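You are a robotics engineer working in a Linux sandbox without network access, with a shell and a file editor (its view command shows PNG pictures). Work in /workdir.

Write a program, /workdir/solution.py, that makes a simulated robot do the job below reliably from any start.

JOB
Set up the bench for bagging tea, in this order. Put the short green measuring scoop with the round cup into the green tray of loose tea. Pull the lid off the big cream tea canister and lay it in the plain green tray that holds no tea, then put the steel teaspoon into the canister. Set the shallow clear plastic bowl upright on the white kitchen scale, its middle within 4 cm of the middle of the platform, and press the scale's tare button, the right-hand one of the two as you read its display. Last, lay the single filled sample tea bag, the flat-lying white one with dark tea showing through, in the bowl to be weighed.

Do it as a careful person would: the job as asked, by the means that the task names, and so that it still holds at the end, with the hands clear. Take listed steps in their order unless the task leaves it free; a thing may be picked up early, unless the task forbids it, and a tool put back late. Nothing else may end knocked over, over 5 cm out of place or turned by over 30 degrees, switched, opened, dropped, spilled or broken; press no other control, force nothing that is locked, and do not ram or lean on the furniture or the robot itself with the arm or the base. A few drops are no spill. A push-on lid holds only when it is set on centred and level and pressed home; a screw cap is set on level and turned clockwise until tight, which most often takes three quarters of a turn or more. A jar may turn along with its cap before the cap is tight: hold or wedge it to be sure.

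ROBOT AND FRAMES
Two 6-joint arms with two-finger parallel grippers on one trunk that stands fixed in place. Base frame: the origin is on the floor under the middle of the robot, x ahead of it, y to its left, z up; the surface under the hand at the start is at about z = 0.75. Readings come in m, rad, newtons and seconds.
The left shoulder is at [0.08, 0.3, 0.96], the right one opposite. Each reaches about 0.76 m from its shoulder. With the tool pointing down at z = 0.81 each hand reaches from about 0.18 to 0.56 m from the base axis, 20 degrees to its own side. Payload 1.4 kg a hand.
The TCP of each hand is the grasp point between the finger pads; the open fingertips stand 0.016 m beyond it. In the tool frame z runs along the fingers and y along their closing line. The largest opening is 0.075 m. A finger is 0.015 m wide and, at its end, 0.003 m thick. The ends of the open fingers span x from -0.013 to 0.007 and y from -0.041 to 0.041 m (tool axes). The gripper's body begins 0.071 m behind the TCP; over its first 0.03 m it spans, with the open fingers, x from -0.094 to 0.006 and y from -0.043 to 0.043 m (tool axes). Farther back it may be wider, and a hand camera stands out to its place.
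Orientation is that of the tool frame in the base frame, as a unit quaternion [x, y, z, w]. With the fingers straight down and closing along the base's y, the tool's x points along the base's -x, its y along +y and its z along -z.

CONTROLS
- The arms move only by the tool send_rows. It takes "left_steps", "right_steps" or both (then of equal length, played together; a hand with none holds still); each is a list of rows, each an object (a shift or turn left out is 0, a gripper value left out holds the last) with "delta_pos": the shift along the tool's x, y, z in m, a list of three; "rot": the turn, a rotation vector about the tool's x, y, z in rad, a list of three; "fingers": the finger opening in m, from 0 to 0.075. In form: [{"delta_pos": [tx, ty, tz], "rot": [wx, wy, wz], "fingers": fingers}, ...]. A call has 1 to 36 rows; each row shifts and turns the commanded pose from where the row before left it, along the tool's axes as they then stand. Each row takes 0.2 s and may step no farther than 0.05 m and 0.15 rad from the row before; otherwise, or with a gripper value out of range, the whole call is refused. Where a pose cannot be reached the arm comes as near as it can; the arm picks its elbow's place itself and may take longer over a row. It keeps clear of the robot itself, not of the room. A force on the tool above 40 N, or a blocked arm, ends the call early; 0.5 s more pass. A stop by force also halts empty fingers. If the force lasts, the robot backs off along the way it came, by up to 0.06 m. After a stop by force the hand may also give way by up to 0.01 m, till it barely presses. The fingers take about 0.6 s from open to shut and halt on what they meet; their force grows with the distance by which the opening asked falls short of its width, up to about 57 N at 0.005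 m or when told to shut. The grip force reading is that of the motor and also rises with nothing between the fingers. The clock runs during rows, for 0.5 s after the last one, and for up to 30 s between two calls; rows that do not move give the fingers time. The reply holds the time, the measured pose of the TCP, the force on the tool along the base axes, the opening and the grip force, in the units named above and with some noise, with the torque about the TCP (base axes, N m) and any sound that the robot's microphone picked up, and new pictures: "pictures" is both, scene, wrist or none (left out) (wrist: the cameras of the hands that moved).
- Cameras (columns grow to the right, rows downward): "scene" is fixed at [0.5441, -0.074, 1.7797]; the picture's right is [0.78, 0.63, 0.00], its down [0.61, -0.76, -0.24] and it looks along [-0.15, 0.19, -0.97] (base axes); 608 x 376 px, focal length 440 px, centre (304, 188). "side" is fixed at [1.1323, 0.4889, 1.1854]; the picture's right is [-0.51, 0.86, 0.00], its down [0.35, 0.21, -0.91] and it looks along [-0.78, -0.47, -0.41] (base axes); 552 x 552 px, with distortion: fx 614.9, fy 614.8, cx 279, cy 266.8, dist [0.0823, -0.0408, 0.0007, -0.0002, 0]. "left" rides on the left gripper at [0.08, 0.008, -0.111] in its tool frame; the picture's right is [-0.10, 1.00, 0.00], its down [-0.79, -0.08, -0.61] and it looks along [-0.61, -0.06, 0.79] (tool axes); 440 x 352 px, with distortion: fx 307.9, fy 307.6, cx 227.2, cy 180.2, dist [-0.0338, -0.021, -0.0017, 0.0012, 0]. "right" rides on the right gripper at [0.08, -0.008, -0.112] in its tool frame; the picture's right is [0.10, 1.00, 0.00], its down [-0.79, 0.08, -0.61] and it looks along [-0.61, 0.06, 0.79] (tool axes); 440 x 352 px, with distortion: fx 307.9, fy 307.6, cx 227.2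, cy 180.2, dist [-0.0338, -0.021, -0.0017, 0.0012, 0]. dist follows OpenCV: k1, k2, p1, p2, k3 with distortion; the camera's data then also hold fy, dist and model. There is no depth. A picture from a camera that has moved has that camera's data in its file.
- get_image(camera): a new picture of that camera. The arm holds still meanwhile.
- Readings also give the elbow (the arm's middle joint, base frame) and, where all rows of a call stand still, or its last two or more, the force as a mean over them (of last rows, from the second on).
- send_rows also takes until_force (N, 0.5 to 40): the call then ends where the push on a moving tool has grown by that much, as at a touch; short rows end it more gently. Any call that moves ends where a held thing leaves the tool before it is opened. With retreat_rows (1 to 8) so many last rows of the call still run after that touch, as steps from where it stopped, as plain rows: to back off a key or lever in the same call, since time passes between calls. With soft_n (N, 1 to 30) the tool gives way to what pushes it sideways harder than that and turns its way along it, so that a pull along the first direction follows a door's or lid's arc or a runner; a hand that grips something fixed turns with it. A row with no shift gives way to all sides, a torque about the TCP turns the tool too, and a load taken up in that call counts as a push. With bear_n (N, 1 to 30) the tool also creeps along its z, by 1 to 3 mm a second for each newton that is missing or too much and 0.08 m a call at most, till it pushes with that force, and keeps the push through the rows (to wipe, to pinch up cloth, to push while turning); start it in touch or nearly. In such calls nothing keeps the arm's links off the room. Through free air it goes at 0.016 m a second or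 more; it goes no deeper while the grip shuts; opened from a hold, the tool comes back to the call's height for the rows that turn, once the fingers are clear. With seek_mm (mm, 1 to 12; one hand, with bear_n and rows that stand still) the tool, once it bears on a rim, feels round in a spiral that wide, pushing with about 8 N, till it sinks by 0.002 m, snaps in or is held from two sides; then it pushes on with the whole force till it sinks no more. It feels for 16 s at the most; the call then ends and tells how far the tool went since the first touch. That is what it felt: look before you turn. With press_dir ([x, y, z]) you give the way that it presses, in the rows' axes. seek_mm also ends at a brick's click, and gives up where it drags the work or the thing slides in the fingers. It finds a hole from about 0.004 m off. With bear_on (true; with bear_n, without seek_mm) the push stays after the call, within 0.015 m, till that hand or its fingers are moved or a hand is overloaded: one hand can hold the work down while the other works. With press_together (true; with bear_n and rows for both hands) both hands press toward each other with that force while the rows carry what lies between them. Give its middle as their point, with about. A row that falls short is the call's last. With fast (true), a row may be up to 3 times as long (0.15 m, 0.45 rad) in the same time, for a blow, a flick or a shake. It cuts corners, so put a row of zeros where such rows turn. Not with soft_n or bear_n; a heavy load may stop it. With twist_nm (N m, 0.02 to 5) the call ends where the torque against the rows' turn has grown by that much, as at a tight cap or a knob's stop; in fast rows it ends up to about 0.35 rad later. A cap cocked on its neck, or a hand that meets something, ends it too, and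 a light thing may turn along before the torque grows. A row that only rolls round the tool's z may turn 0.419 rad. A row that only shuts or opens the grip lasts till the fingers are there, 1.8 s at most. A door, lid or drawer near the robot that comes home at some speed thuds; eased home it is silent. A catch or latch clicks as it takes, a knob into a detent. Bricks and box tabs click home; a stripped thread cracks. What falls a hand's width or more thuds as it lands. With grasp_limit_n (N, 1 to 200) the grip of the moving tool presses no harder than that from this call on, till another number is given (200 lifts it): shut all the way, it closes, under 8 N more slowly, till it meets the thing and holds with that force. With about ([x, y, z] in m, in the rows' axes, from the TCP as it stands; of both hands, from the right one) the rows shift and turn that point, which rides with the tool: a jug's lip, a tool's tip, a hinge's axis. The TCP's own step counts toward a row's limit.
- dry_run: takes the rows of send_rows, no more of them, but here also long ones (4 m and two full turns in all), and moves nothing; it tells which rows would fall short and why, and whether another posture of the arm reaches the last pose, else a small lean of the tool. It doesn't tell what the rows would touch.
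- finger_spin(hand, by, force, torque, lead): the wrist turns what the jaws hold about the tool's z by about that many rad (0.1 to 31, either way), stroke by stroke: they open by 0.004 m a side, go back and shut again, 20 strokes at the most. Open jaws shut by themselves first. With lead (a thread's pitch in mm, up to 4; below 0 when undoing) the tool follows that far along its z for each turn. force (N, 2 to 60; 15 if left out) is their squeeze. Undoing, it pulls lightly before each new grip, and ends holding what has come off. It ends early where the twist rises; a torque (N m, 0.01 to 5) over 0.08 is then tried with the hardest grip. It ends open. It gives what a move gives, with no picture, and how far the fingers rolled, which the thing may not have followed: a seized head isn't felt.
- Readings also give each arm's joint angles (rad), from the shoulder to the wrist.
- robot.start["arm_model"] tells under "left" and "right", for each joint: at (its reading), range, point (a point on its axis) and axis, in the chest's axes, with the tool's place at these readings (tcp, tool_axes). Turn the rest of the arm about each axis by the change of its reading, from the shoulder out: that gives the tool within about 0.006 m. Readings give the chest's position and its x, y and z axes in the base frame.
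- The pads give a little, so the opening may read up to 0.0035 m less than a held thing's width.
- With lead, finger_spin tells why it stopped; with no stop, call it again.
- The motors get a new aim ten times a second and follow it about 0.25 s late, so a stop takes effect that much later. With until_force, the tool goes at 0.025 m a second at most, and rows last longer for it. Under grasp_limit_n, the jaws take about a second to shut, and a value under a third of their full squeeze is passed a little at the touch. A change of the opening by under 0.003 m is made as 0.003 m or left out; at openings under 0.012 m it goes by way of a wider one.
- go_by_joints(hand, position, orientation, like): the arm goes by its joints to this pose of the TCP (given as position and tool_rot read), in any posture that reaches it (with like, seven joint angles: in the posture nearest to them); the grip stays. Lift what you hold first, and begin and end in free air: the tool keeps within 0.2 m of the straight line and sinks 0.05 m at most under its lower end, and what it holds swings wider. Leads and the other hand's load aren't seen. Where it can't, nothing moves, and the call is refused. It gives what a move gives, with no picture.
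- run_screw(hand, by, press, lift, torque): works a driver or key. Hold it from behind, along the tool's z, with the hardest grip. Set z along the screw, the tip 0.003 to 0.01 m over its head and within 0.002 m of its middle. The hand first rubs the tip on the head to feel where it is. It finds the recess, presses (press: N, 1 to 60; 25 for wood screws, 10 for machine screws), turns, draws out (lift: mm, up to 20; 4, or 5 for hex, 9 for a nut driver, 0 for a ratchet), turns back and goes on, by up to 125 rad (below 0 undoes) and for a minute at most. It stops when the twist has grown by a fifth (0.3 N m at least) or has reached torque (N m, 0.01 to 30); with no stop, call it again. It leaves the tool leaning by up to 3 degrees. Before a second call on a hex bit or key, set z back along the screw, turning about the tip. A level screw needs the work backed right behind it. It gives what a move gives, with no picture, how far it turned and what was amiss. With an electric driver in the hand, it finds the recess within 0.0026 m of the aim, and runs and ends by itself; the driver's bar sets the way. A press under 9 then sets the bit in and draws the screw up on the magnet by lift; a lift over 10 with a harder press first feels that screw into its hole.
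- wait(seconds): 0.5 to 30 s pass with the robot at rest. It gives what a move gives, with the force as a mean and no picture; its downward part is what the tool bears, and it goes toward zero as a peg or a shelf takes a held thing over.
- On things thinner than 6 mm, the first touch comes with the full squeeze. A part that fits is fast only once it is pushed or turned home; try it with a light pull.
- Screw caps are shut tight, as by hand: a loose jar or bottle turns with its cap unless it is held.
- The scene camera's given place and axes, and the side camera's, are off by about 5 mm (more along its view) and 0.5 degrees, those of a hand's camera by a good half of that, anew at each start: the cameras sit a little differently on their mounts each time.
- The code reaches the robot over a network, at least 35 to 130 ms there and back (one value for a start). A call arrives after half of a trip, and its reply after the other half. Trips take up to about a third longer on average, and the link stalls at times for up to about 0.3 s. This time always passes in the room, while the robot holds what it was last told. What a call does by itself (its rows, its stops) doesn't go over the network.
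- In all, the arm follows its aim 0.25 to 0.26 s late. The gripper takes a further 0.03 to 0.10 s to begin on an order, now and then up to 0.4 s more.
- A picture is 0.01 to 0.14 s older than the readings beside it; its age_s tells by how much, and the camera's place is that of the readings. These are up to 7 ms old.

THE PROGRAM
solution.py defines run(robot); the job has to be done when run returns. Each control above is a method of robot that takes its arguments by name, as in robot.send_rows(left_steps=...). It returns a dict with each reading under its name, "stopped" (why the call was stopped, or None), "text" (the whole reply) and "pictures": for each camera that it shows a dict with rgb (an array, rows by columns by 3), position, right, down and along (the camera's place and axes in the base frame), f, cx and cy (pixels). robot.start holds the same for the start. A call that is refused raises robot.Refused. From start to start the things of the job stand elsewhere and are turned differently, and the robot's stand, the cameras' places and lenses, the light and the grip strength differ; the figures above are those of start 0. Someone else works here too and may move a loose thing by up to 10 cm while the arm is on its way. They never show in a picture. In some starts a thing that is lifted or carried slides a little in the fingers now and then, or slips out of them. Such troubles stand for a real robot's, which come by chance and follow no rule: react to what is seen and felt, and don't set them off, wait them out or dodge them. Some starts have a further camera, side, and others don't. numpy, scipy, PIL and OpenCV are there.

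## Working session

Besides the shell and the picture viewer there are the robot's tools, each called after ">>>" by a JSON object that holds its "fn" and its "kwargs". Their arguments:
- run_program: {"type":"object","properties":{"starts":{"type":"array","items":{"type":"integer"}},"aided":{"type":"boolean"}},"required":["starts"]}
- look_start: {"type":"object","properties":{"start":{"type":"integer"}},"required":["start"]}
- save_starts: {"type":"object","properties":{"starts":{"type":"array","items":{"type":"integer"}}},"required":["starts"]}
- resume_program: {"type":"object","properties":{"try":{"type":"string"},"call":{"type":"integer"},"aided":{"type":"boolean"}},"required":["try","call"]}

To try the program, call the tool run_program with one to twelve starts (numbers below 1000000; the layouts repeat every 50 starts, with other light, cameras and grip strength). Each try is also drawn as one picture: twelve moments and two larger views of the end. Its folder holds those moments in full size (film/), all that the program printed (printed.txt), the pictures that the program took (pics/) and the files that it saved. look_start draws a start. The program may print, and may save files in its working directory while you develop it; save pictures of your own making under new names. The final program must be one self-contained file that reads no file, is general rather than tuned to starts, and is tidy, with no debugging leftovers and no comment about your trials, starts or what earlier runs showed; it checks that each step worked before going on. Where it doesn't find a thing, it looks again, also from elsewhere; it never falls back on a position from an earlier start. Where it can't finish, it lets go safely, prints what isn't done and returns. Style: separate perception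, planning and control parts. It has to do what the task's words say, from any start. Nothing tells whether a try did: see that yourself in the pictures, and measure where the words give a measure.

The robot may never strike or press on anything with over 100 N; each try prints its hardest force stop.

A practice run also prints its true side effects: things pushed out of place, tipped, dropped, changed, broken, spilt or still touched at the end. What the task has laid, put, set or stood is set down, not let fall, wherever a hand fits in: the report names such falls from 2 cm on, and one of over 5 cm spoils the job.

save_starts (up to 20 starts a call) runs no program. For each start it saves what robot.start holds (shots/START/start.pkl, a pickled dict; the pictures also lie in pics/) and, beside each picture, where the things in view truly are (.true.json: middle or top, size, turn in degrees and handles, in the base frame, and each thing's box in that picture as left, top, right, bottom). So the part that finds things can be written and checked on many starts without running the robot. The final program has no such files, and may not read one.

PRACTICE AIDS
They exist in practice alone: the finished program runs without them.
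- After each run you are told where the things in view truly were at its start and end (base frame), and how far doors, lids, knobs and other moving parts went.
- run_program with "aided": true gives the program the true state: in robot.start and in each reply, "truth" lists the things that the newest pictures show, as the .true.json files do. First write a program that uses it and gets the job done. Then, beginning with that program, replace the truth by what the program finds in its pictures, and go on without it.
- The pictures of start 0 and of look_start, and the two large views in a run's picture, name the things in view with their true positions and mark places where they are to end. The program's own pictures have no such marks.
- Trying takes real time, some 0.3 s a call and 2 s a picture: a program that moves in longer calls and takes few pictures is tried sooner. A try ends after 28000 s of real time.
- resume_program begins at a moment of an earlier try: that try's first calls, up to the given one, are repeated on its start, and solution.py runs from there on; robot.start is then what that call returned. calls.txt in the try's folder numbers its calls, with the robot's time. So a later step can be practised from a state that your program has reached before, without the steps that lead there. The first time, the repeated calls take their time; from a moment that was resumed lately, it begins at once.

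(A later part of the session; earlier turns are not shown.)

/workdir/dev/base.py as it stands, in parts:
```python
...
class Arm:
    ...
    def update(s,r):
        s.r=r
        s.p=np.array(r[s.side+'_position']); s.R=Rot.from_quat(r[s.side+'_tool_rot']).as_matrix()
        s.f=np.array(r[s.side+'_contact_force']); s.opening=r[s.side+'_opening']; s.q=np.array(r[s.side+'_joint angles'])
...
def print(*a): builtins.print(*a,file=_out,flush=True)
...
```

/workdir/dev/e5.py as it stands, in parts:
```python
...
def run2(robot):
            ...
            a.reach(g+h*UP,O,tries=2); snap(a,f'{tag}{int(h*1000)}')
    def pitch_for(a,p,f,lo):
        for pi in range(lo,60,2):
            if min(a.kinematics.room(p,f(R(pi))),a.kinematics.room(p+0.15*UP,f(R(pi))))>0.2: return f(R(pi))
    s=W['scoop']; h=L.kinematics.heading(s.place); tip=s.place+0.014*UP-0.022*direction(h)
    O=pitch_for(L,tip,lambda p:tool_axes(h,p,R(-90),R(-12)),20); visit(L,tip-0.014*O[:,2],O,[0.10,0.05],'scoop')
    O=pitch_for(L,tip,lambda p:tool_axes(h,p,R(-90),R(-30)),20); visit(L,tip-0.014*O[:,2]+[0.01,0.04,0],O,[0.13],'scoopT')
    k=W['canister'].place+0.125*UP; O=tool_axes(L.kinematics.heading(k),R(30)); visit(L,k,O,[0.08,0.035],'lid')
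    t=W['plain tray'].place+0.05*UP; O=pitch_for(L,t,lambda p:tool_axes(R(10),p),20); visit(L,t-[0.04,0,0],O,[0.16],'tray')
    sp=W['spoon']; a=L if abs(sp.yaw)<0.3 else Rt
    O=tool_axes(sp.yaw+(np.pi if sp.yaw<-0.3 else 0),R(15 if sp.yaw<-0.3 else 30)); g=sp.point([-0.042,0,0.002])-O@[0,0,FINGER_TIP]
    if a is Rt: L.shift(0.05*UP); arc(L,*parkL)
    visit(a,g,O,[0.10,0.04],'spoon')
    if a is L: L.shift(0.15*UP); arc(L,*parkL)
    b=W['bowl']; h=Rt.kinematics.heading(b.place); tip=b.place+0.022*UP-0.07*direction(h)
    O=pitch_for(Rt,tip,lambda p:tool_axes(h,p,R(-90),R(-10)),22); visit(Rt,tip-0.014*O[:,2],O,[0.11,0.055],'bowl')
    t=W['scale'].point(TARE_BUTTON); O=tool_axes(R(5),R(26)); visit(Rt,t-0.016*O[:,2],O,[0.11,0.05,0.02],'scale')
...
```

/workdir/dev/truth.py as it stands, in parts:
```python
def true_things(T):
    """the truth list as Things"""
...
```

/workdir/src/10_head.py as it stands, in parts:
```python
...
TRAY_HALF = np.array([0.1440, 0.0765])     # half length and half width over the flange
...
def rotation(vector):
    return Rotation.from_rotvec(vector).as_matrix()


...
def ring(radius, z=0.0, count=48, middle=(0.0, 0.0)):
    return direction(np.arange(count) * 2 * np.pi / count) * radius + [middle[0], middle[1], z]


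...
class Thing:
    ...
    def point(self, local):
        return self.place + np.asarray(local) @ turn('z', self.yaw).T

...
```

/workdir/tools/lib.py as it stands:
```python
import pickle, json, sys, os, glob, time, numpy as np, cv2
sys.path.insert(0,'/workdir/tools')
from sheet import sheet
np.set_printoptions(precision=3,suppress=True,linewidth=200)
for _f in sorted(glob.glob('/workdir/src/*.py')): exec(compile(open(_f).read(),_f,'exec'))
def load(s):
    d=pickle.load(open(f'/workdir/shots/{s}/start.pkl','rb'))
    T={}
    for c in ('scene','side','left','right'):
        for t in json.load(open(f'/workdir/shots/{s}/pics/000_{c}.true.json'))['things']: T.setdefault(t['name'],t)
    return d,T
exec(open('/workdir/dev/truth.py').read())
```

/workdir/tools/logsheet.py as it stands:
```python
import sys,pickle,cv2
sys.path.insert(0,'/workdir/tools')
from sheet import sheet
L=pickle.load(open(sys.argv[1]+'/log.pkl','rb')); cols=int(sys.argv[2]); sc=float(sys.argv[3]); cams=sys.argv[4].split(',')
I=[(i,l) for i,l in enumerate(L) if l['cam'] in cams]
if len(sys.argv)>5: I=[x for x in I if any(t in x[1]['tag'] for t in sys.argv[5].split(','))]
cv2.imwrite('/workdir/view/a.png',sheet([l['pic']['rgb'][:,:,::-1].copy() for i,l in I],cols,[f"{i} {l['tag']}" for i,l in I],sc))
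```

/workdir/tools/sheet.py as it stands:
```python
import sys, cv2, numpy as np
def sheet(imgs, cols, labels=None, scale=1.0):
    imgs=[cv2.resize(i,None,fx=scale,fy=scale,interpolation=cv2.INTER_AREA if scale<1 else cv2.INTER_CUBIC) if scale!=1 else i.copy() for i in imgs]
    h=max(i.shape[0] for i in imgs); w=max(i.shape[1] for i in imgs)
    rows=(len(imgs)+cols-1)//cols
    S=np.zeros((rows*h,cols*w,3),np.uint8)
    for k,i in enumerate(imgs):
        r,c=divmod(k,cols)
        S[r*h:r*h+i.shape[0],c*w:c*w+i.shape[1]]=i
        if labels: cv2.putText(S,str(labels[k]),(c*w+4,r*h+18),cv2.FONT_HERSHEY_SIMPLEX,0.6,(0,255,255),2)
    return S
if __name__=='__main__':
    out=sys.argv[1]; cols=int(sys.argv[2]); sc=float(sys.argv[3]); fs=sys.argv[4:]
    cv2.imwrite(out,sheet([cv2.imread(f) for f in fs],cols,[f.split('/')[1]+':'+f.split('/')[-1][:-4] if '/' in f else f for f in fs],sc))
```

View /workdir/view/a3.png

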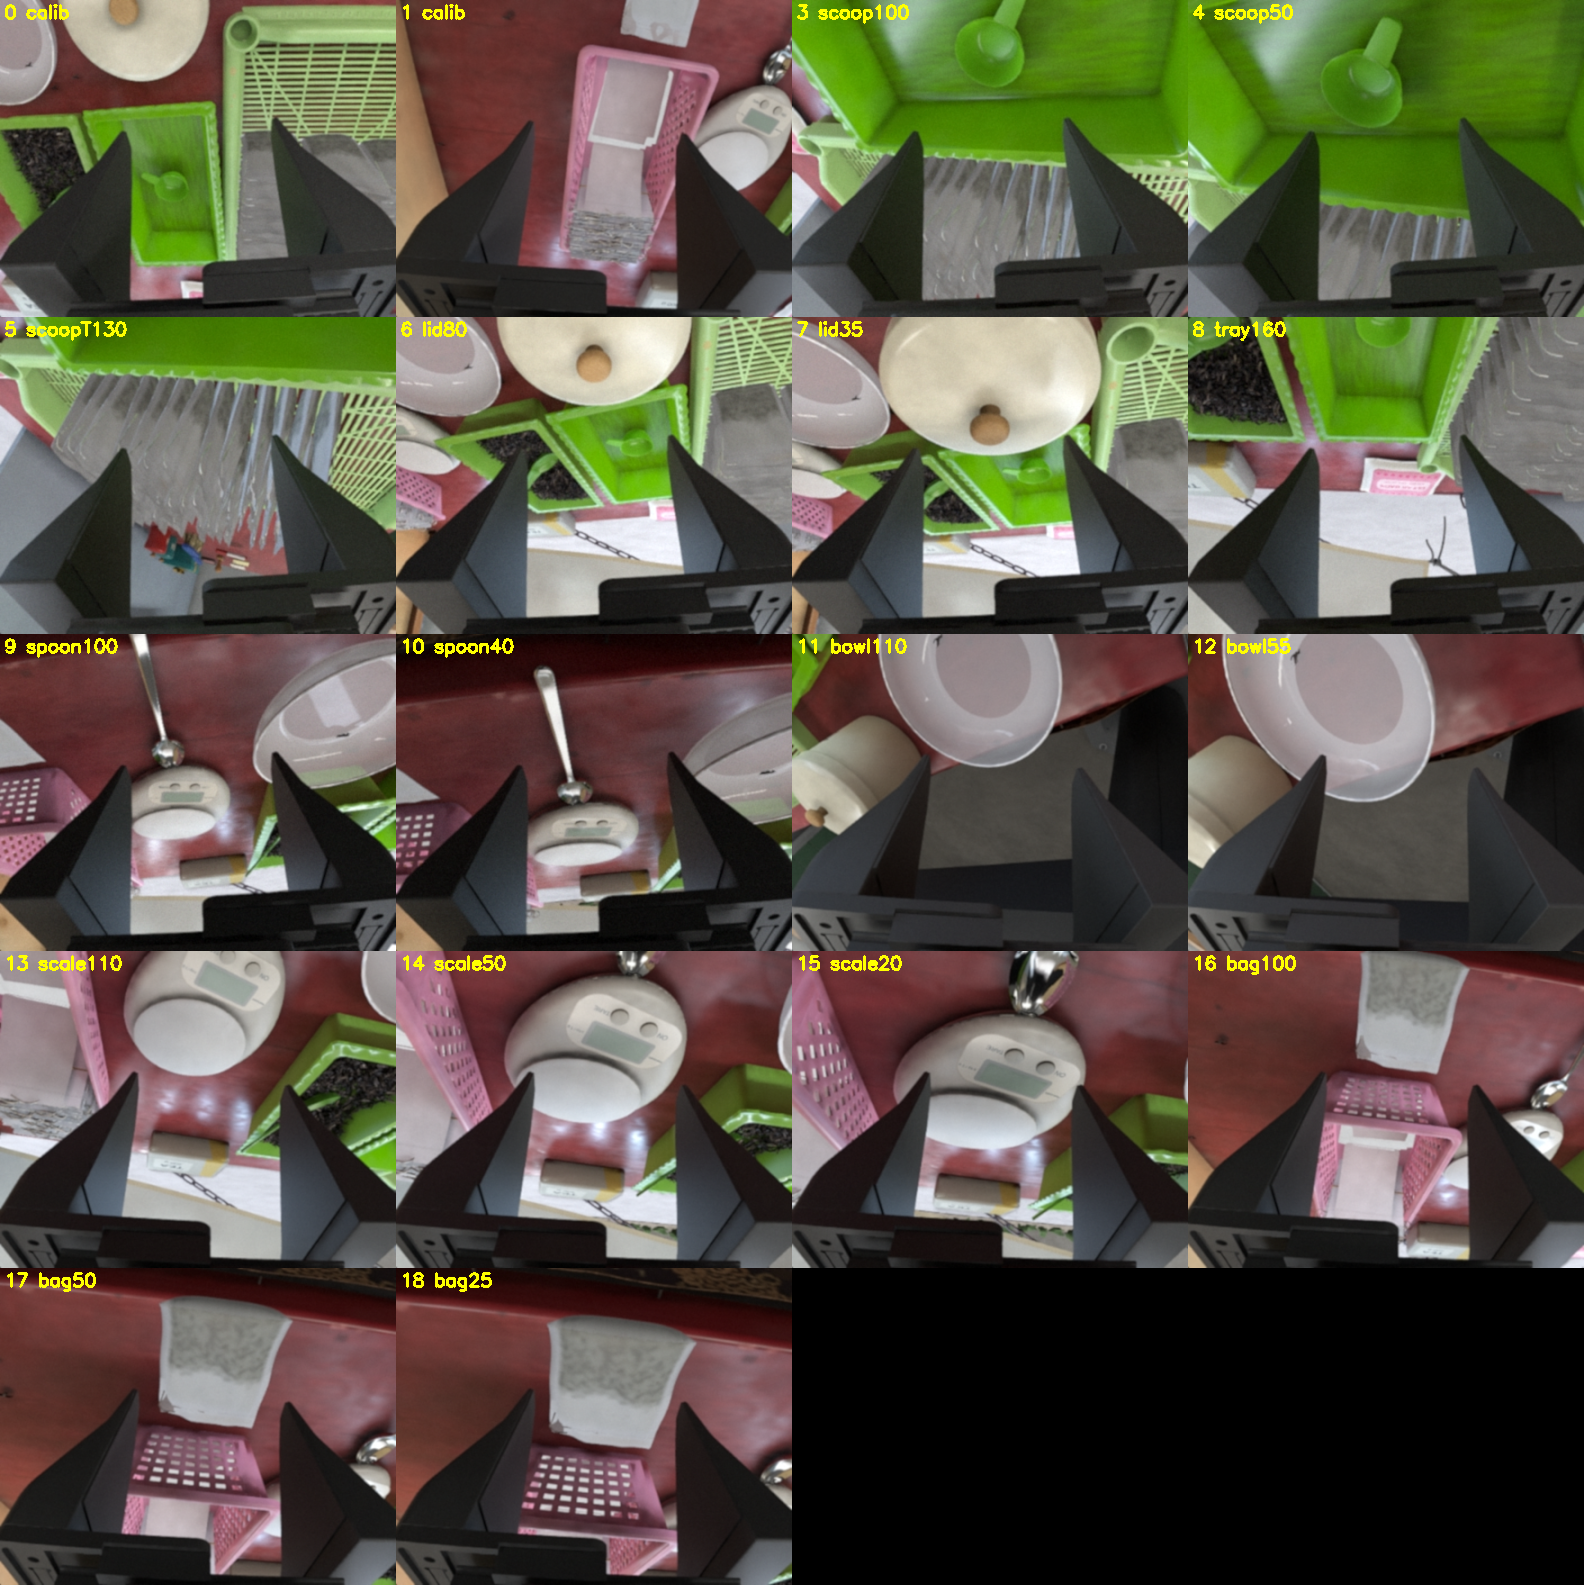

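View /workdir/start0/pics/000_scene.png

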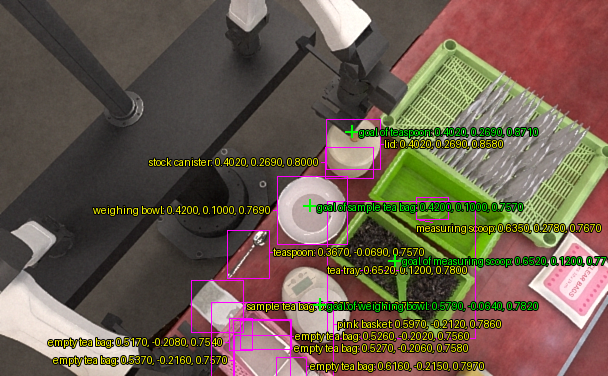

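```bash
cd /workdir; python3 tools/logsheet.py runs/007_start21 4 0.9 left,right; cp view/a.png view/a3.png; python3 - <<'E'
import sys; sys.path.insert(0,'tools')
from lib import *
I=[]
for s in (3,5,8,21):
    L=pickle.load(open(f'runs/007_start{s}/log.pkl','rb'))
    I+=[l['pic']['rgb'][:,:,::-1].copy() for l in L if l['cam']=='scene']
cv2.imwrite('view/b.png',sheet(I,2,None,1.3))
E
```

```text
(no output)
```

View /workdir/view/a3.png

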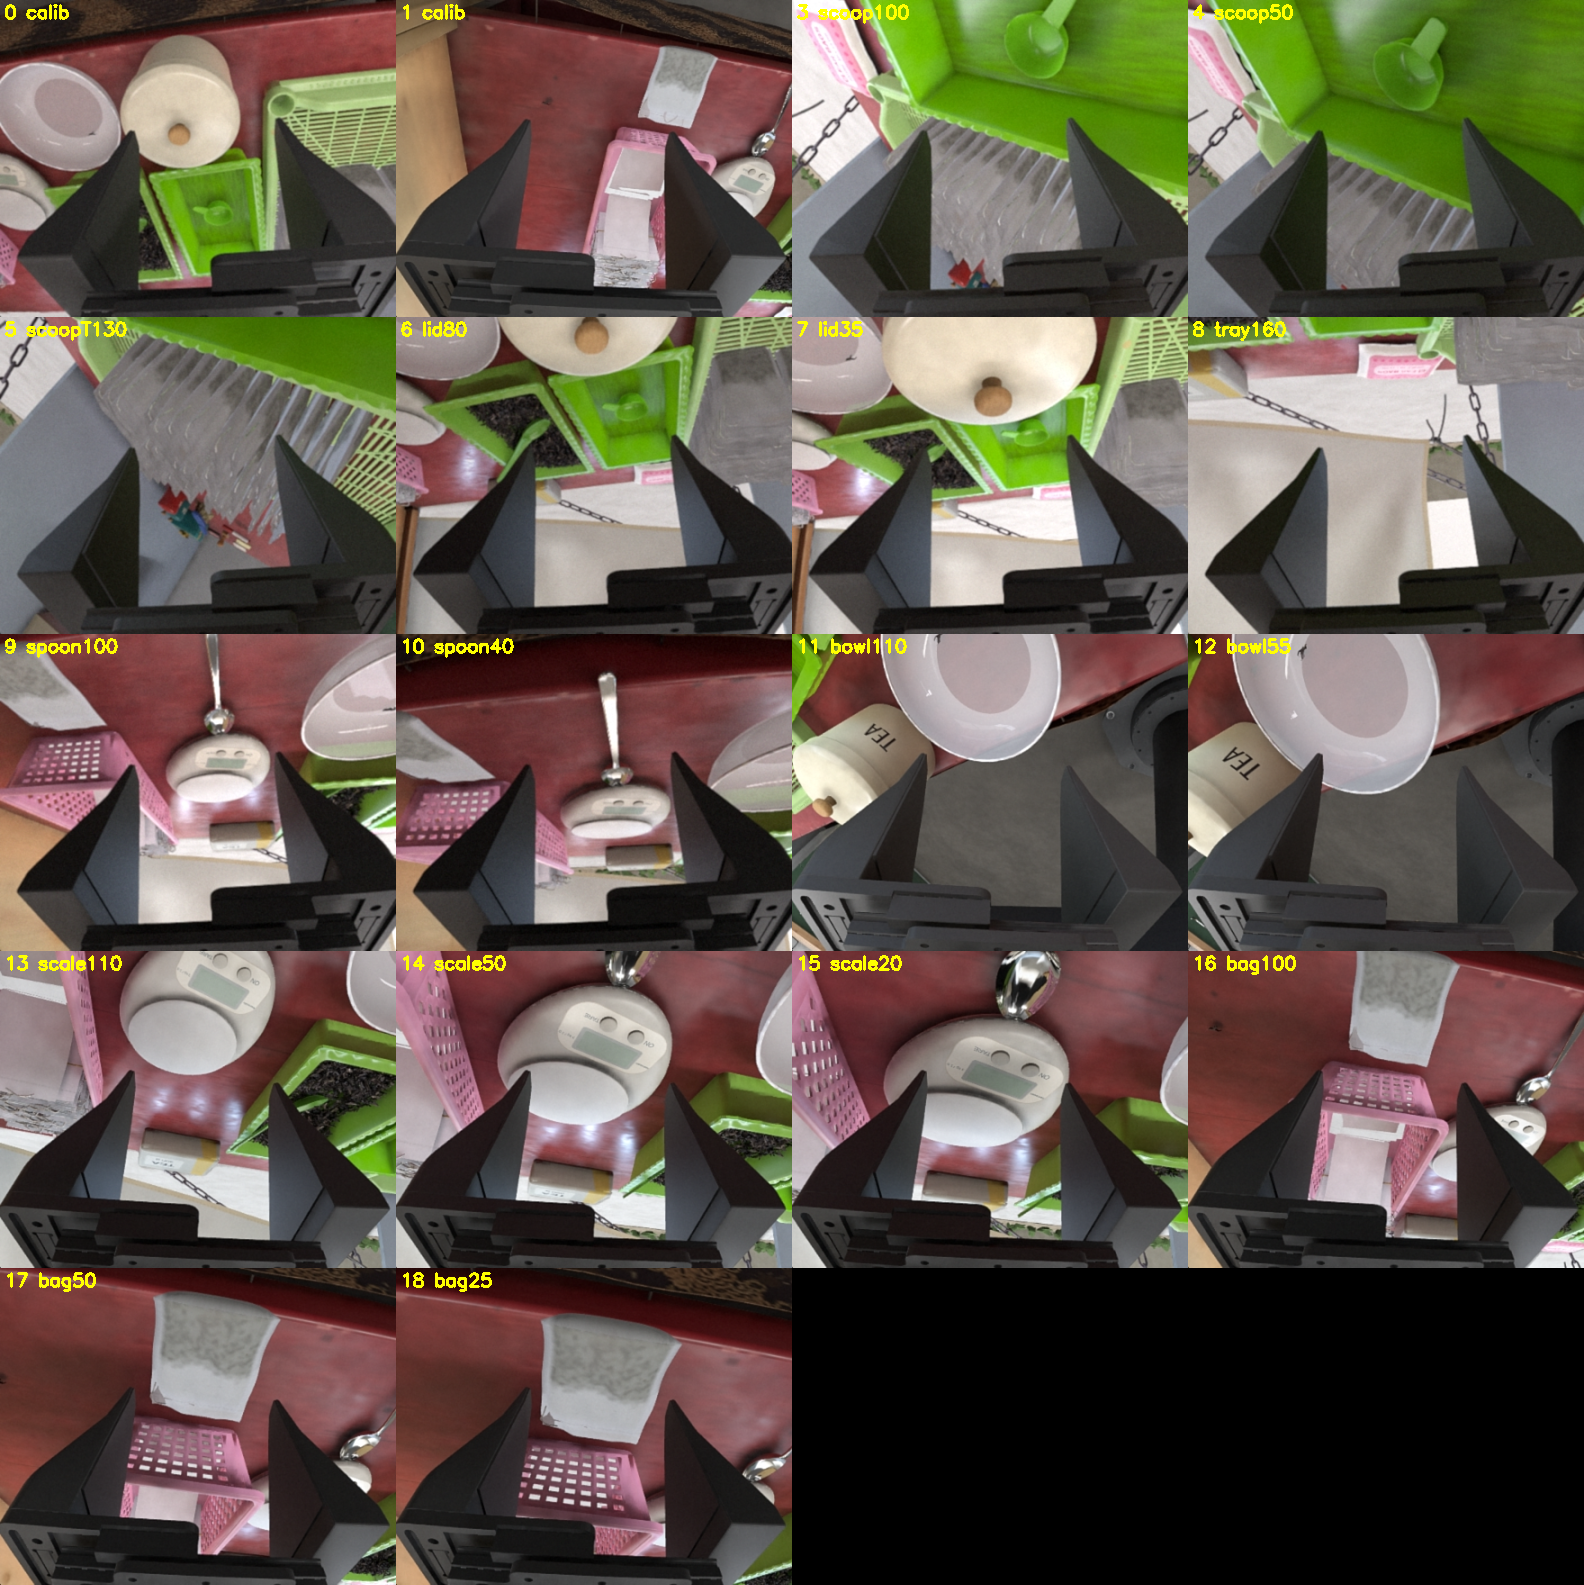

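View /workdir/view/b.png

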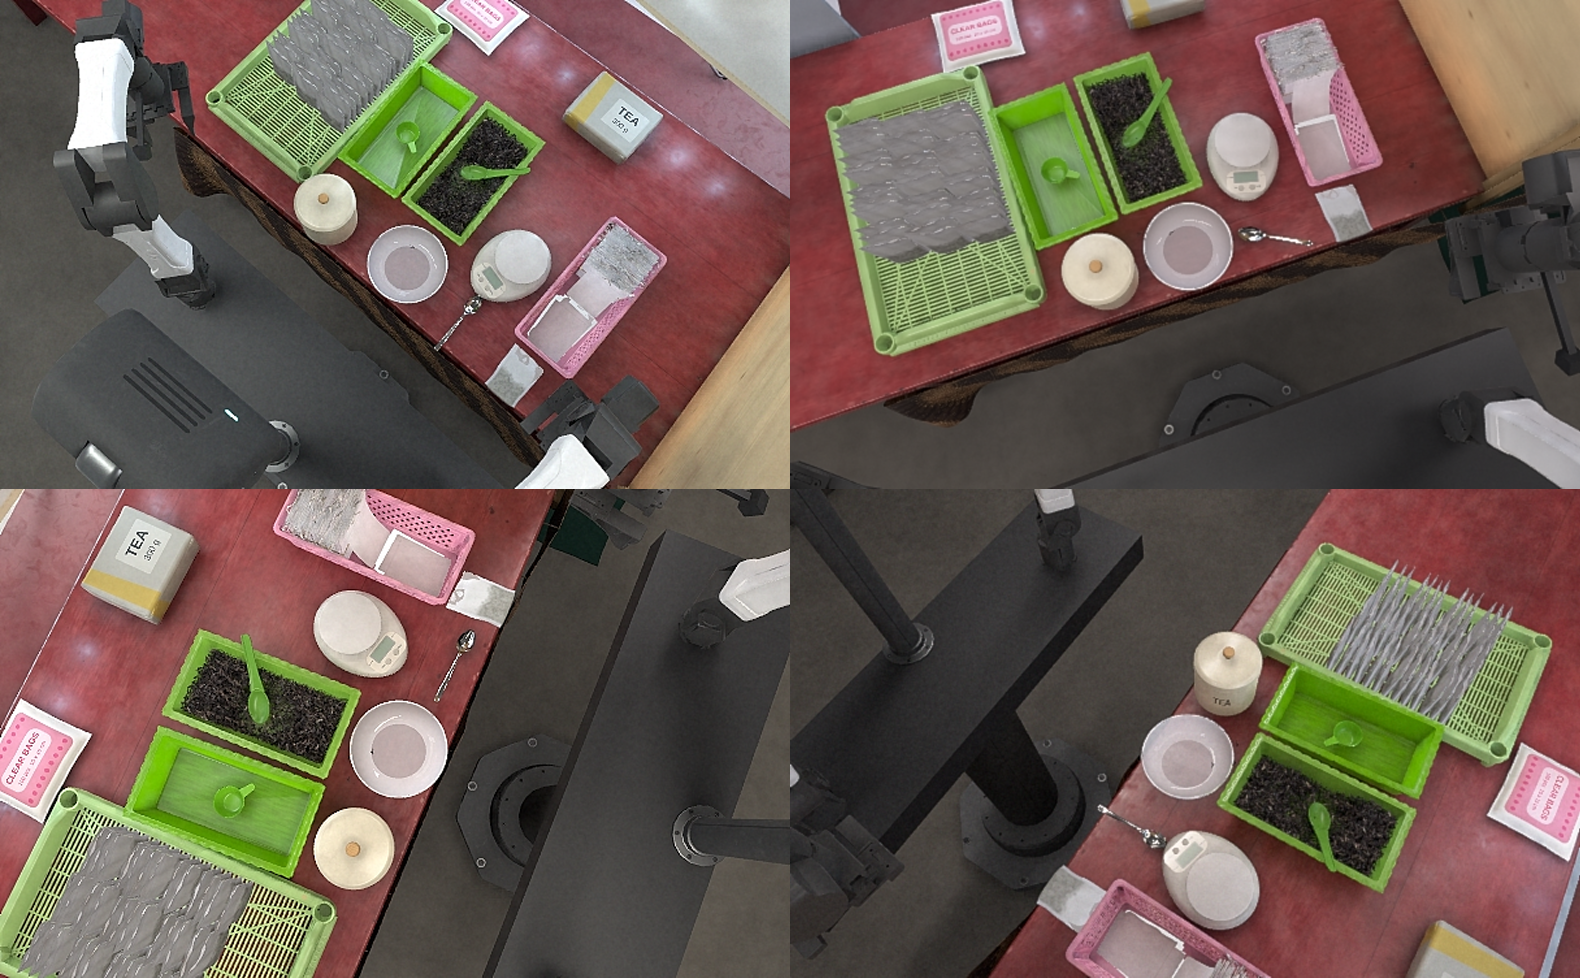

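```bash
cd /workdir; python3 - <<'E'
import sys; sys.path.insert(0,'tools')
from lib import *
L=pickle.load(open(f'runs/007_start21/log.pkl','rb'))
l=L[14]
for t in l['truth']: 
    if 'empty' not in t['name']: print(t)
print({k:v for k,v in l['pic'].items() if k!='rgb'})
print(json.load(open('shots/21/pics/000_right.true.json')).keys())
print([ (t['name'],t.get('box')) for t in json.load(open('shots/21/pics/000_right.true.json'))['things']])
E
```

```text
{'name': 'measuring scoop', 'centre': [0.685, 0.278, 0.767], 'size': [0.074, 0.051, 0.025], 'yaw': -123.0, 'tilt': 0, 'foot_top_z': [0.754, 0.779]}
{'name': 'tea tray', 'centre': [0.702, 0.12, 0.78], 'size': [0.155, 0.289, 0.06], 'yaw': -88.0, 'tilt': 0, 'foot_top_z': [0.75, 0.81]}
{'name': 'stock canister', 'centre': [0.451, 0.268, 0.8], 'size': [0.116, 0.116, 0.1], 'yaw': 22.0, 'tilt': 0, 'foot_top_z': [0.75, 0.85]}
{'name': 'spare tray', 'top': [0.691, 0.286, 0.754], 'size': [0.11, 0.242], 'yaw': -87.0}
{'name': 'teaspoon', 'centre': [0.45, -0.05, 0.757], 'size': [0.14, 0.029, 0.014], 'yaw': 0.0, 'tilt': 0, 'foot_top_z': [0.75, 0.764], 'handles': [[0.431, -0.05, 0.757]]}
{'name': 'weighing bowl', 'centre': [0.47, 0.1, 0.769], 'size': [0.159, 0.159, 0.038], 'yaw': -90.0, 'tilt': 0, 'foot_top_z': [0.75, 0.788]}
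{'name': 'scale platform', 'top': [0.629, -0.064, 0.782], 'size': [0.1, 0.1], 'yaw': -90.0}
{'name': 'tare button', 'centre': [0.539, -0.051, 0.772], 'handles': [[0.539, -0.051, 0.774]], 'moves': 'slides', 'axis': [0.12, -0.03, -0.99], 'now': -0.0, 'shut_open': [0.0, 0.002]}
{'name': 'sample tea bag', 'centre': [0.44, -0.2, 0.757], 'size': [0.072, 0.016, 0.1], 'yaw': -90.0, 'tilt': 93, 'foot_top_z': [0.746, 0.768]}
{'name': 'power button', 'centre': [0.545, -0.031, 0.772], 'handles': [[0.545, -0.031, 0.774]], 'moves': 'slides', 'axis': [0.12, -0.03, -0.99], 'now': -0.0, 'shut_open': [0.0, 0.002]}
{'name': 'kitchen scale', 'centre': [0.606, -0.058, 0.766], 'size': [0.136, 0.176, 0.032], 'yaw': -105.0, 'tilt': 0, 'foot_top_z': [0.75, 0.782]}
{'position': array([ 0.413, -0.071,  0.902]), 'right': array([-0.175,  0.984, -0.043]), 'down': array([0.44 , 0.117, 0.89 ]), 'along': array([ 0.881,  0.137, -0.454]), 'f': 307.9, 'cx': 227.2, 'cy': 180.2, 'fy': 307.6, 'dist': array([-0.034, -0.021, -0.002,  0.001,  0.   ]), 'model': 'radial', 'age_s': 0.017}
dict_keys(['time_s', 'things'])
[('measuring scoop', None), ('tea tray', [393, 278, 460, 365]), ('stock canister', None), ('spare tray', None), ('teaspoon', [431, 189, 462, 224]), ('weighing bowl', None), ('scale platform', None), ('tare button', [425, 238, 436, 247]), ('sample tea bag', [278, 79, 396, 188]), ('lid', None), ('empty tea bag', [269, 195, 296, 202]), ('empty tea bag', [245, 202, 299, 270]), ('empty tea bag', None), ('empty tea bag', None), ('empty tea bag', [234, 226, 291, 275]), ('filled tea bag', None)]
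```

```bash
cd /workdir; python3 - <<'E'
import sys; sys.path.insert(0,'tools')
from lib import *
L=pickle.load(open(f'runs/007_start21/log.pkl','rb')); M=pickle.load(open(f'runs/007_start8/log.pkl','rb'))
def crop(l,x,y,w,h,s): return cv2.resize(l['pic']['rgb'][y:y+h,x:x+w,::-1],None,fx=s,fy=s,interpolation=cv2.INTER_CUBIC)
I=[crop(L[4],180,0,130,130,4),crop(L[7],150,20,130,130,4),crop(L[12],0,70,130,130,4),crop(L[15],170,60,130,130,4),crop(L[10],150,35,173,173,3),crop(L[18],150,20,173,173,3)]
cv2.imwrite('view/b.png',sheet(I,3,None,1))
E
```

```text
(no output)
```

View /workdir/view/b.png

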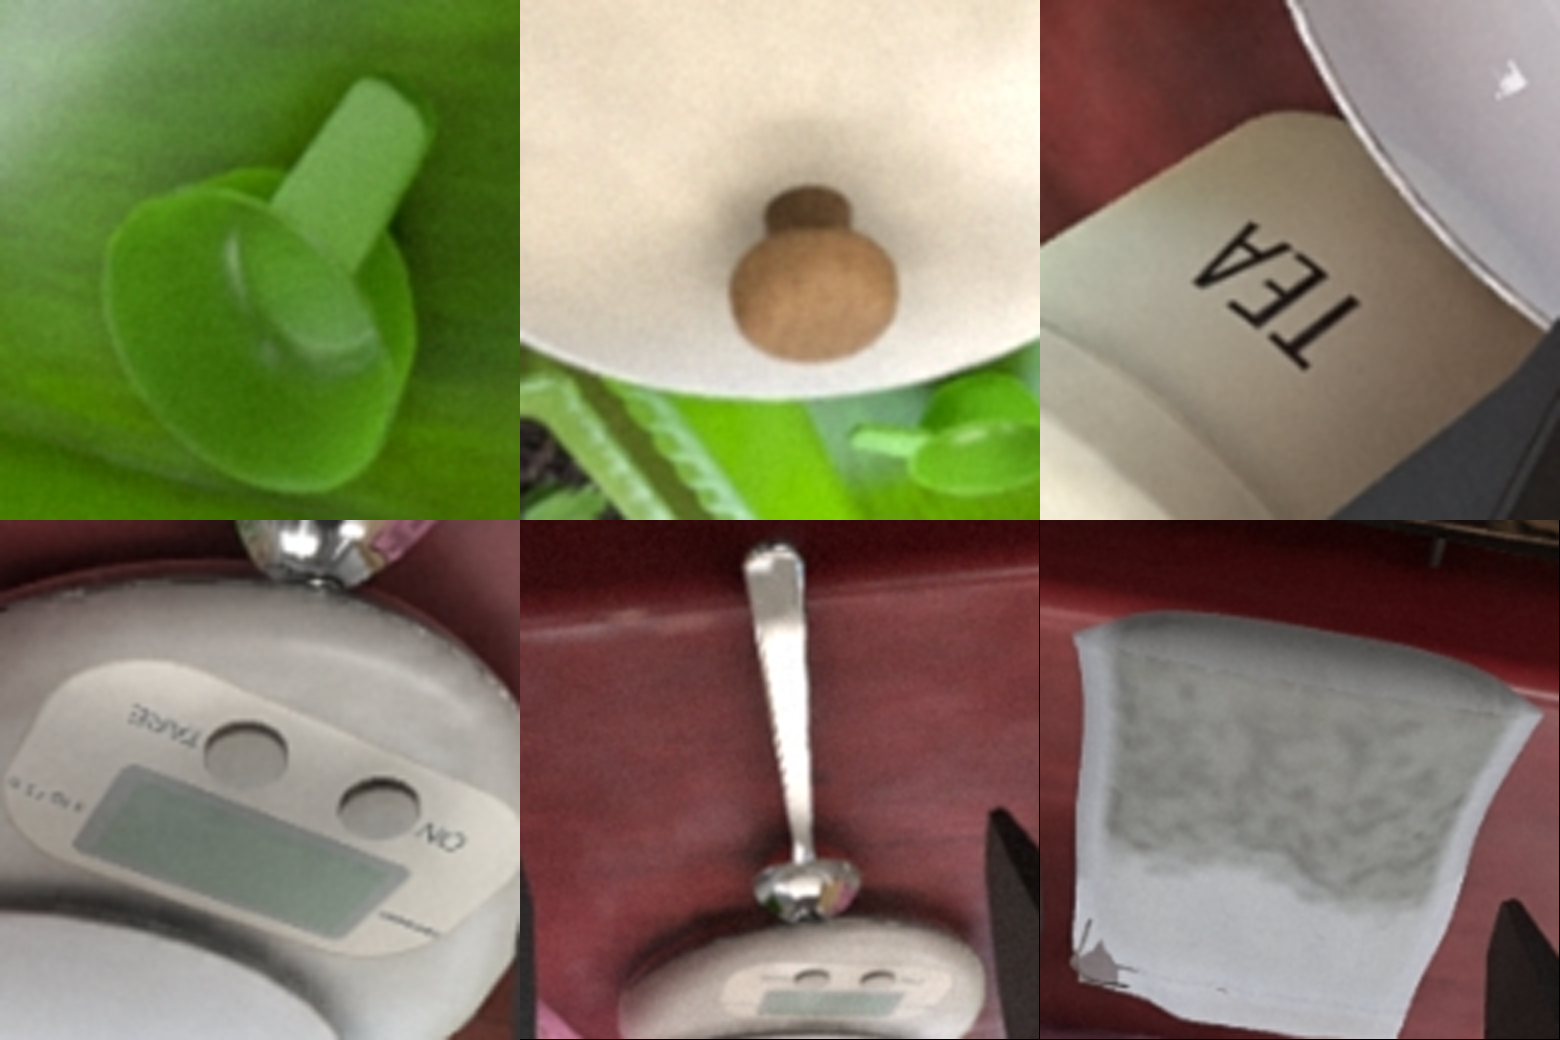

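```bash
cd /workdir; cat > tools/fit0.py <<'E'
from lib import *
class View:
    def __init__(self, picture):
        self.lens = np.array([[picture['f'], 0, picture['cx']], [0, picture.get('fy', picture['f']), picture['cy']], [0, 0, 1]])
        self.rgb = cv2.undistort(picture['rgb'], self.lens, np.array(picture.get('dist', np.zeros(5)), float))
        self.position = np.array(picture['position'])
        self.axes = Rotation.from_matrix(np.array([picture[k] for k in ('right', 'down', 'along')]).T).as_matrix()
        r,g,b=cv2.split(cv2.GaussianBlur(self.rgb.astype(np.float32),(0,0),0.7))
        self.cues={'pale':np.minimum(np.minimum(r,g),b),'green':g-(r+b)/2,'g':g,'red':r-g}
        self.valid=np.ones(r.shape,np.float32)
    def project(self, points):
        local=(points-self.position)@self.axes
        return local[...,:2]/np.maximum(local[...,2:],1e-3)*self.lens.diagonal()[:2]+self.lens[:2,2]
def sample(image,uv):
    uv=uv.astype(np.float32); return cv2.remap(image,uv[...,0],uv[...,1],cv2.INTER_LINEAR,borderMode=cv2.BORDER_CONSTANT,borderValue=0)
def poly(corners,step=0.005):
    c=np.array(corners,float); out=[]
    for a,b in zip(c,np.roll(c,-1,0)):
        n=max(1,int(np.linalg.norm(b-a)/step)); out+=[a+(b-a)*(i+.5)/n for i in range(n)]
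    return np.array(out)
def rect(hx,hy,z,step=0.005,m=(0,0)): return poly([(m[0]+a*hx,m[1]+b*hy,z) for a,b in((1,1),(-1,1),(-1,-1),(1,-1))],step)
def ball(r,z,rz):
    return np.concatenate([ring(r*np.cos(a),z+rz*np.sin(a),32) for a in np.linspace(-1.4,1.4,15)])
def ell(a,b,z,m,n=64): return ring(1,0,n)*[a,b,0]+[m,0,z]
SH={'bowl':[(ring(0.0795,0.038,96),'pale',1,False)],
    'lid':[(np.r_[ring(0.061,0.0,96),ring(0.061,0.012,96),ring(0.055,0.018,96)],'pale',1,True),(ball(0.0105,0.036,0.0085),'pale',-1,True)],
    'scoop':[(ring(0.0252,0.025,48),'g',0,False),(rect(0.012,0.007,0.024,0.003,(0.037,0)),'pale',1,False)],
    'scale':[(ring(0.052,0.032,64),'pale',0,False),(np.r_[ell(0.0875,0.068,0.004,-0.024),ell(0.0875,0.068,0.012,-0.024)],'pale',1,True),(rect(0.0098,0.0223,0.0255,0.003,(-0.0705,0)),'pale',-1,False),(ring(0.0055,0.024,16,(-0.09,0.0105)),'pale',0,False),(ring(0.0055,0.024,16,(-0.09,-0.0105)),'pale',0,False)],
    'tea tray':[(rect(*TRAY_HALF,0.06),'green',1,False)],'plain tray':[(rect(*TRAY_HALF,0.06),'green',1,False)],
    'bag':[(rect(0.05,0.036,0.004),'pale',1,False)],
    'spoon':[(poly([(-.07,-.005,.005),(0.025,-.002,.01),(0.035,-.013,.008),(0.06,-.011,.008),(0.07,0,.01),(0.06,.011,.008),(0.035,.013,.008),(0.025,.002,.01),(-.07,.005,.005)]),'red',-1,False)]}
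def contour(pts,hull,proj):
    uv=proj(pts)
    if hull:
        i=cv2.convexHull(uv.astype(np.float32),returnPoints=False).ravel(); pts,uv=pts[i],uv[i]
    t=np.roll(uv,-1,0)-np.roll(uv,1,0); t/=np.linalg.norm(t,axis=1)[:,None]+1e-9
    n=np.c_[t[:,1],-t[:,0]]*np.sign(cv2.contourArea(uv.astype(np.float32),True))
    return pts,uv,n
def edges(view,uv,n,cue,sign,reach):
    s=np.arange(-reach-1,reach+1.01,0.5); P=uv[:,None]+n[:,None]*s[:,None]
    prof=sample(view.cues[cue],P); ok=sample(view.valid,P).min(1)>0.99
    d=prof[:,:-4]-prof[:,4:]; d=d*sign if sign else abs(d); s=s[2:-2]
    d=d*np.exp(-0.5*(s/reach)**2)
    i=d.argmax(1); return s[i],d.max(1)*ok
def world_fit(view,tcp,things,x=np.zeros(6),reaches=(24,16,10,6,4,3,2,2)):
    x=x.copy()
    def proj(P,x): return view.project((P-x[:3]-tcp)@rotation(x[3:])+tcp)
    for reach in reaches:
        Js,rs,ws=[],[],[]
        for t in things:
            for pts,cue,sign,hull in SH[t.kind]:
                P=t.point(pts)
                if ((P-view.position)@view.axes[:,2]).min()<0.04: continue
                P,uv,n=contour(P,hull,lambda P:proj(P,x)); r,w=edges(view,uv,n,cue,sign,reach)
                J=np.stack([((proj(P,x+1e-5*e)-uv)*n).sum(1)/1e-5 for e in np.eye(6)],1)
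                Js.append(J); rs.append(r); ws.append(np.clip(w/25,0,1)*(w>6))
        J,r,w=np.concatenate(Js),np.concatenate(rs),np.concatenate(ws); dx=np.zeros(6)
        Pi=np.diag(1/np.r_[[0.01]*3,[0.08]*3]**2)
        for it in range(6):
            ww=w/(1+((r-J@dx)/max(0.6,reach/5))**2)**2*0.2
            H=J.T@(J*ww[:,None])+Pi; dx=np.linalg.solve(H,J.T@(ww*r)-Pi@x)
        x+=dx
    return x,np.sqrt(np.diag(np.linalg.inv(H))),proj
def draw(view,things,proj,s=2):
    im=cv2.resize(view.rgb[:,:,::-1],None,fx=s,fy=s,interpolation=cv2.INTER_CUBIC)
    for t in things:
        for pts,cue,sign,hull in SH[t.kind]:
            P=t.point(pts)
            if ((P-view.position)@view.axes[:,2]).min()<0.04: continue
            for u in contour(P,hull,proj)[1]:
                if abs(u).max()<2000: cv2.circle(im,tuple(np.round((u+.5)*s-.5).astype(int)),1,(255,255,0),-1)
    return im
def fingers_mask(view):
    v=cv2.GaussianBlur(view.rgb.max(2),(0,0),1)<75; v[:125]=0
    view.valid=1-cv2.dilate(v.astype(np.uint8),np.ones((5,5))).astype(np.float32); view.valid[270:]=0
if __name__=='__main__':
    s=int(sys.argv[1]); L=pickle.load(open(f'runs/007_start{s}/log.pkl','rb')); I=[]; lab=[]
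    W=true_things(load(s)[1])
    for i,l in enumerate(L):
        W.update({k:v for k,v in true_things(l['truth']).items() if k in('scoop',)})
        if l['cam']=='scene' or l['tag'][:4] in('tray',) or l['tag']=='scoopT130': continue
        v=View(l['pic']); fingers_mask(v); th=[t for t in W.values() if t.kind in SH]
        x,sd,proj=world_fit(v,l['p'],th)
        print(i,l['side'][0],l['tag'],'d mm',np.round(x[:3]*1000,1),'w deg',np.round(np.degrees(x[3:]),1),'tool',np.round(np.degrees(l['R'].T@x[3:]),1),'sd',np.round(sd[:3]*1000,1),np.round(np.degrees(sd[3:]),1))
        I.append(draw(v,th,lambda P:proj(P,x),1.5)[:420]); lab.append(l['tag'])
    cv2.imwrite('view/a.png',sheet(I,3,lab,0.85))
E
python3 tools/fit0.py 21
```

```text
0 l calib d mm [ 1.  -0.2 -0.9] w deg [-0.2 -3.5 -1. ] tool [ 0.2 -3.5  1. ] sd [0.8 0.6 1.2] [0.2 0.3 0.1]
1 r calib d mm [-4.1 -4.1 -0.3] w deg [-0.2  0.5  0.5] tool [ 0.2  0.5 -0.5] sd [4.1 3.6 6.3] [1.  1.  0.4]
3 l scoop100 d mm [-3.1  0.3  7.3] w deg [ 1.3 -3.1 -0.6] tool [ 3.2 -0.9  0.6] sd [0.8 1.3 1.7] [0.8 0.4 0.5]
4 l scoop50 d mm [ 1.8 -1.7  4.3] w deg [ 4.8 -0.2  2.6] tool [ 0.2 -5.4  0.3] sd [0.9 1.  1.7] [0.9 0.5 0.9]
6 l lid80 d mm [-3.   0.6  5.9] w deg [ 0.3 -3.7 -0.6] tool [-0.2 -3.6  0.9] sd [0.7 0.4 0.8] [0.1 0.1 0.1]
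7 l lid35 d mm [-3.7  1.   5.1] w deg [ 0.2 -4.  -0.6] tool [-0.2 -4.   0.8] sd [0.7 0.3 0.5] [0.1 0.1 0.1]
9 l spoon100 d mm [ 0.8 -6.4  5. ] w deg [-1.2  0.9 -0.8] tool [1.4 0.9 0.1] sd [1.3 0.8 1.2] [0.3 0.2 0.2]
10 l spoon40 d mm [-3.3 -6.   6.4] w deg [-0.8  1.2 -1. ] tool [1.2 1.3 0.5] sd [1.8 0.5 0.9] [0.3 0.2 0.3]
11 r bowl110 d mm [ 2.6 -1.  -1.6] w deg [-0.8 -1.6  2.3] tool [ 0.1  0.7 -2.9] sd [2.4 1.4 2.9] [0.7 0.6 0.5]
12 r bowl55 d mm [-0.2  3.4  2.5] w deg [-2.8 -1.7  0.6] tool [-1.   2.7 -1.6] sd [2.5 1.6 2.6] [0.7 0.8 0.9]
13 r scale110 d mm [-1.1 -1.1  1.2] w deg [-2.1  0.3  3.7] tool [ 0.2  0.4 -4.2] sd [0.6 0.9 0.9] [0.3 0.3 0.3]
14 r scale50 d mm [-2.   0.3  4.8] w deg [-3.5  1.2  3.1] tool [ 1.8  1.4 -4.2] sd [0.8 0.8 1.1] [0.3 0.4 0.4]
15 r scale20 d mm [-3.1 -0.3  4.6] w deg [-2.8  0.9  2.4] tool [ 1.4  1.2 -3.3] sd [0.9 0.8 0.9] [0.8 0.4 0.5]
16 r bag100 d mm [ 4.   0.  -0.6] w deg [-2.   2.   3.9] tool [ 0.9  2.  -4.3] sd [1.9 1.7 2. ] [0.7 0.5 0.4]
17 r bag50 d mm [ 2.2 -1.9 -4.5] w deg [-0.9  0.   4.5] tool [-0.3  0.  -4.6] sd [1.  0.9 1.7] [0.6 0.9 0.3]
18 r bag25 d mm [ 2.  -1.3 -2.2] w deg [-0.7  1.3  2.7] tool [-0.1  1.4 -2.8] sd [0.9 0.6 1.5] [0.7 1.  0.7]
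```

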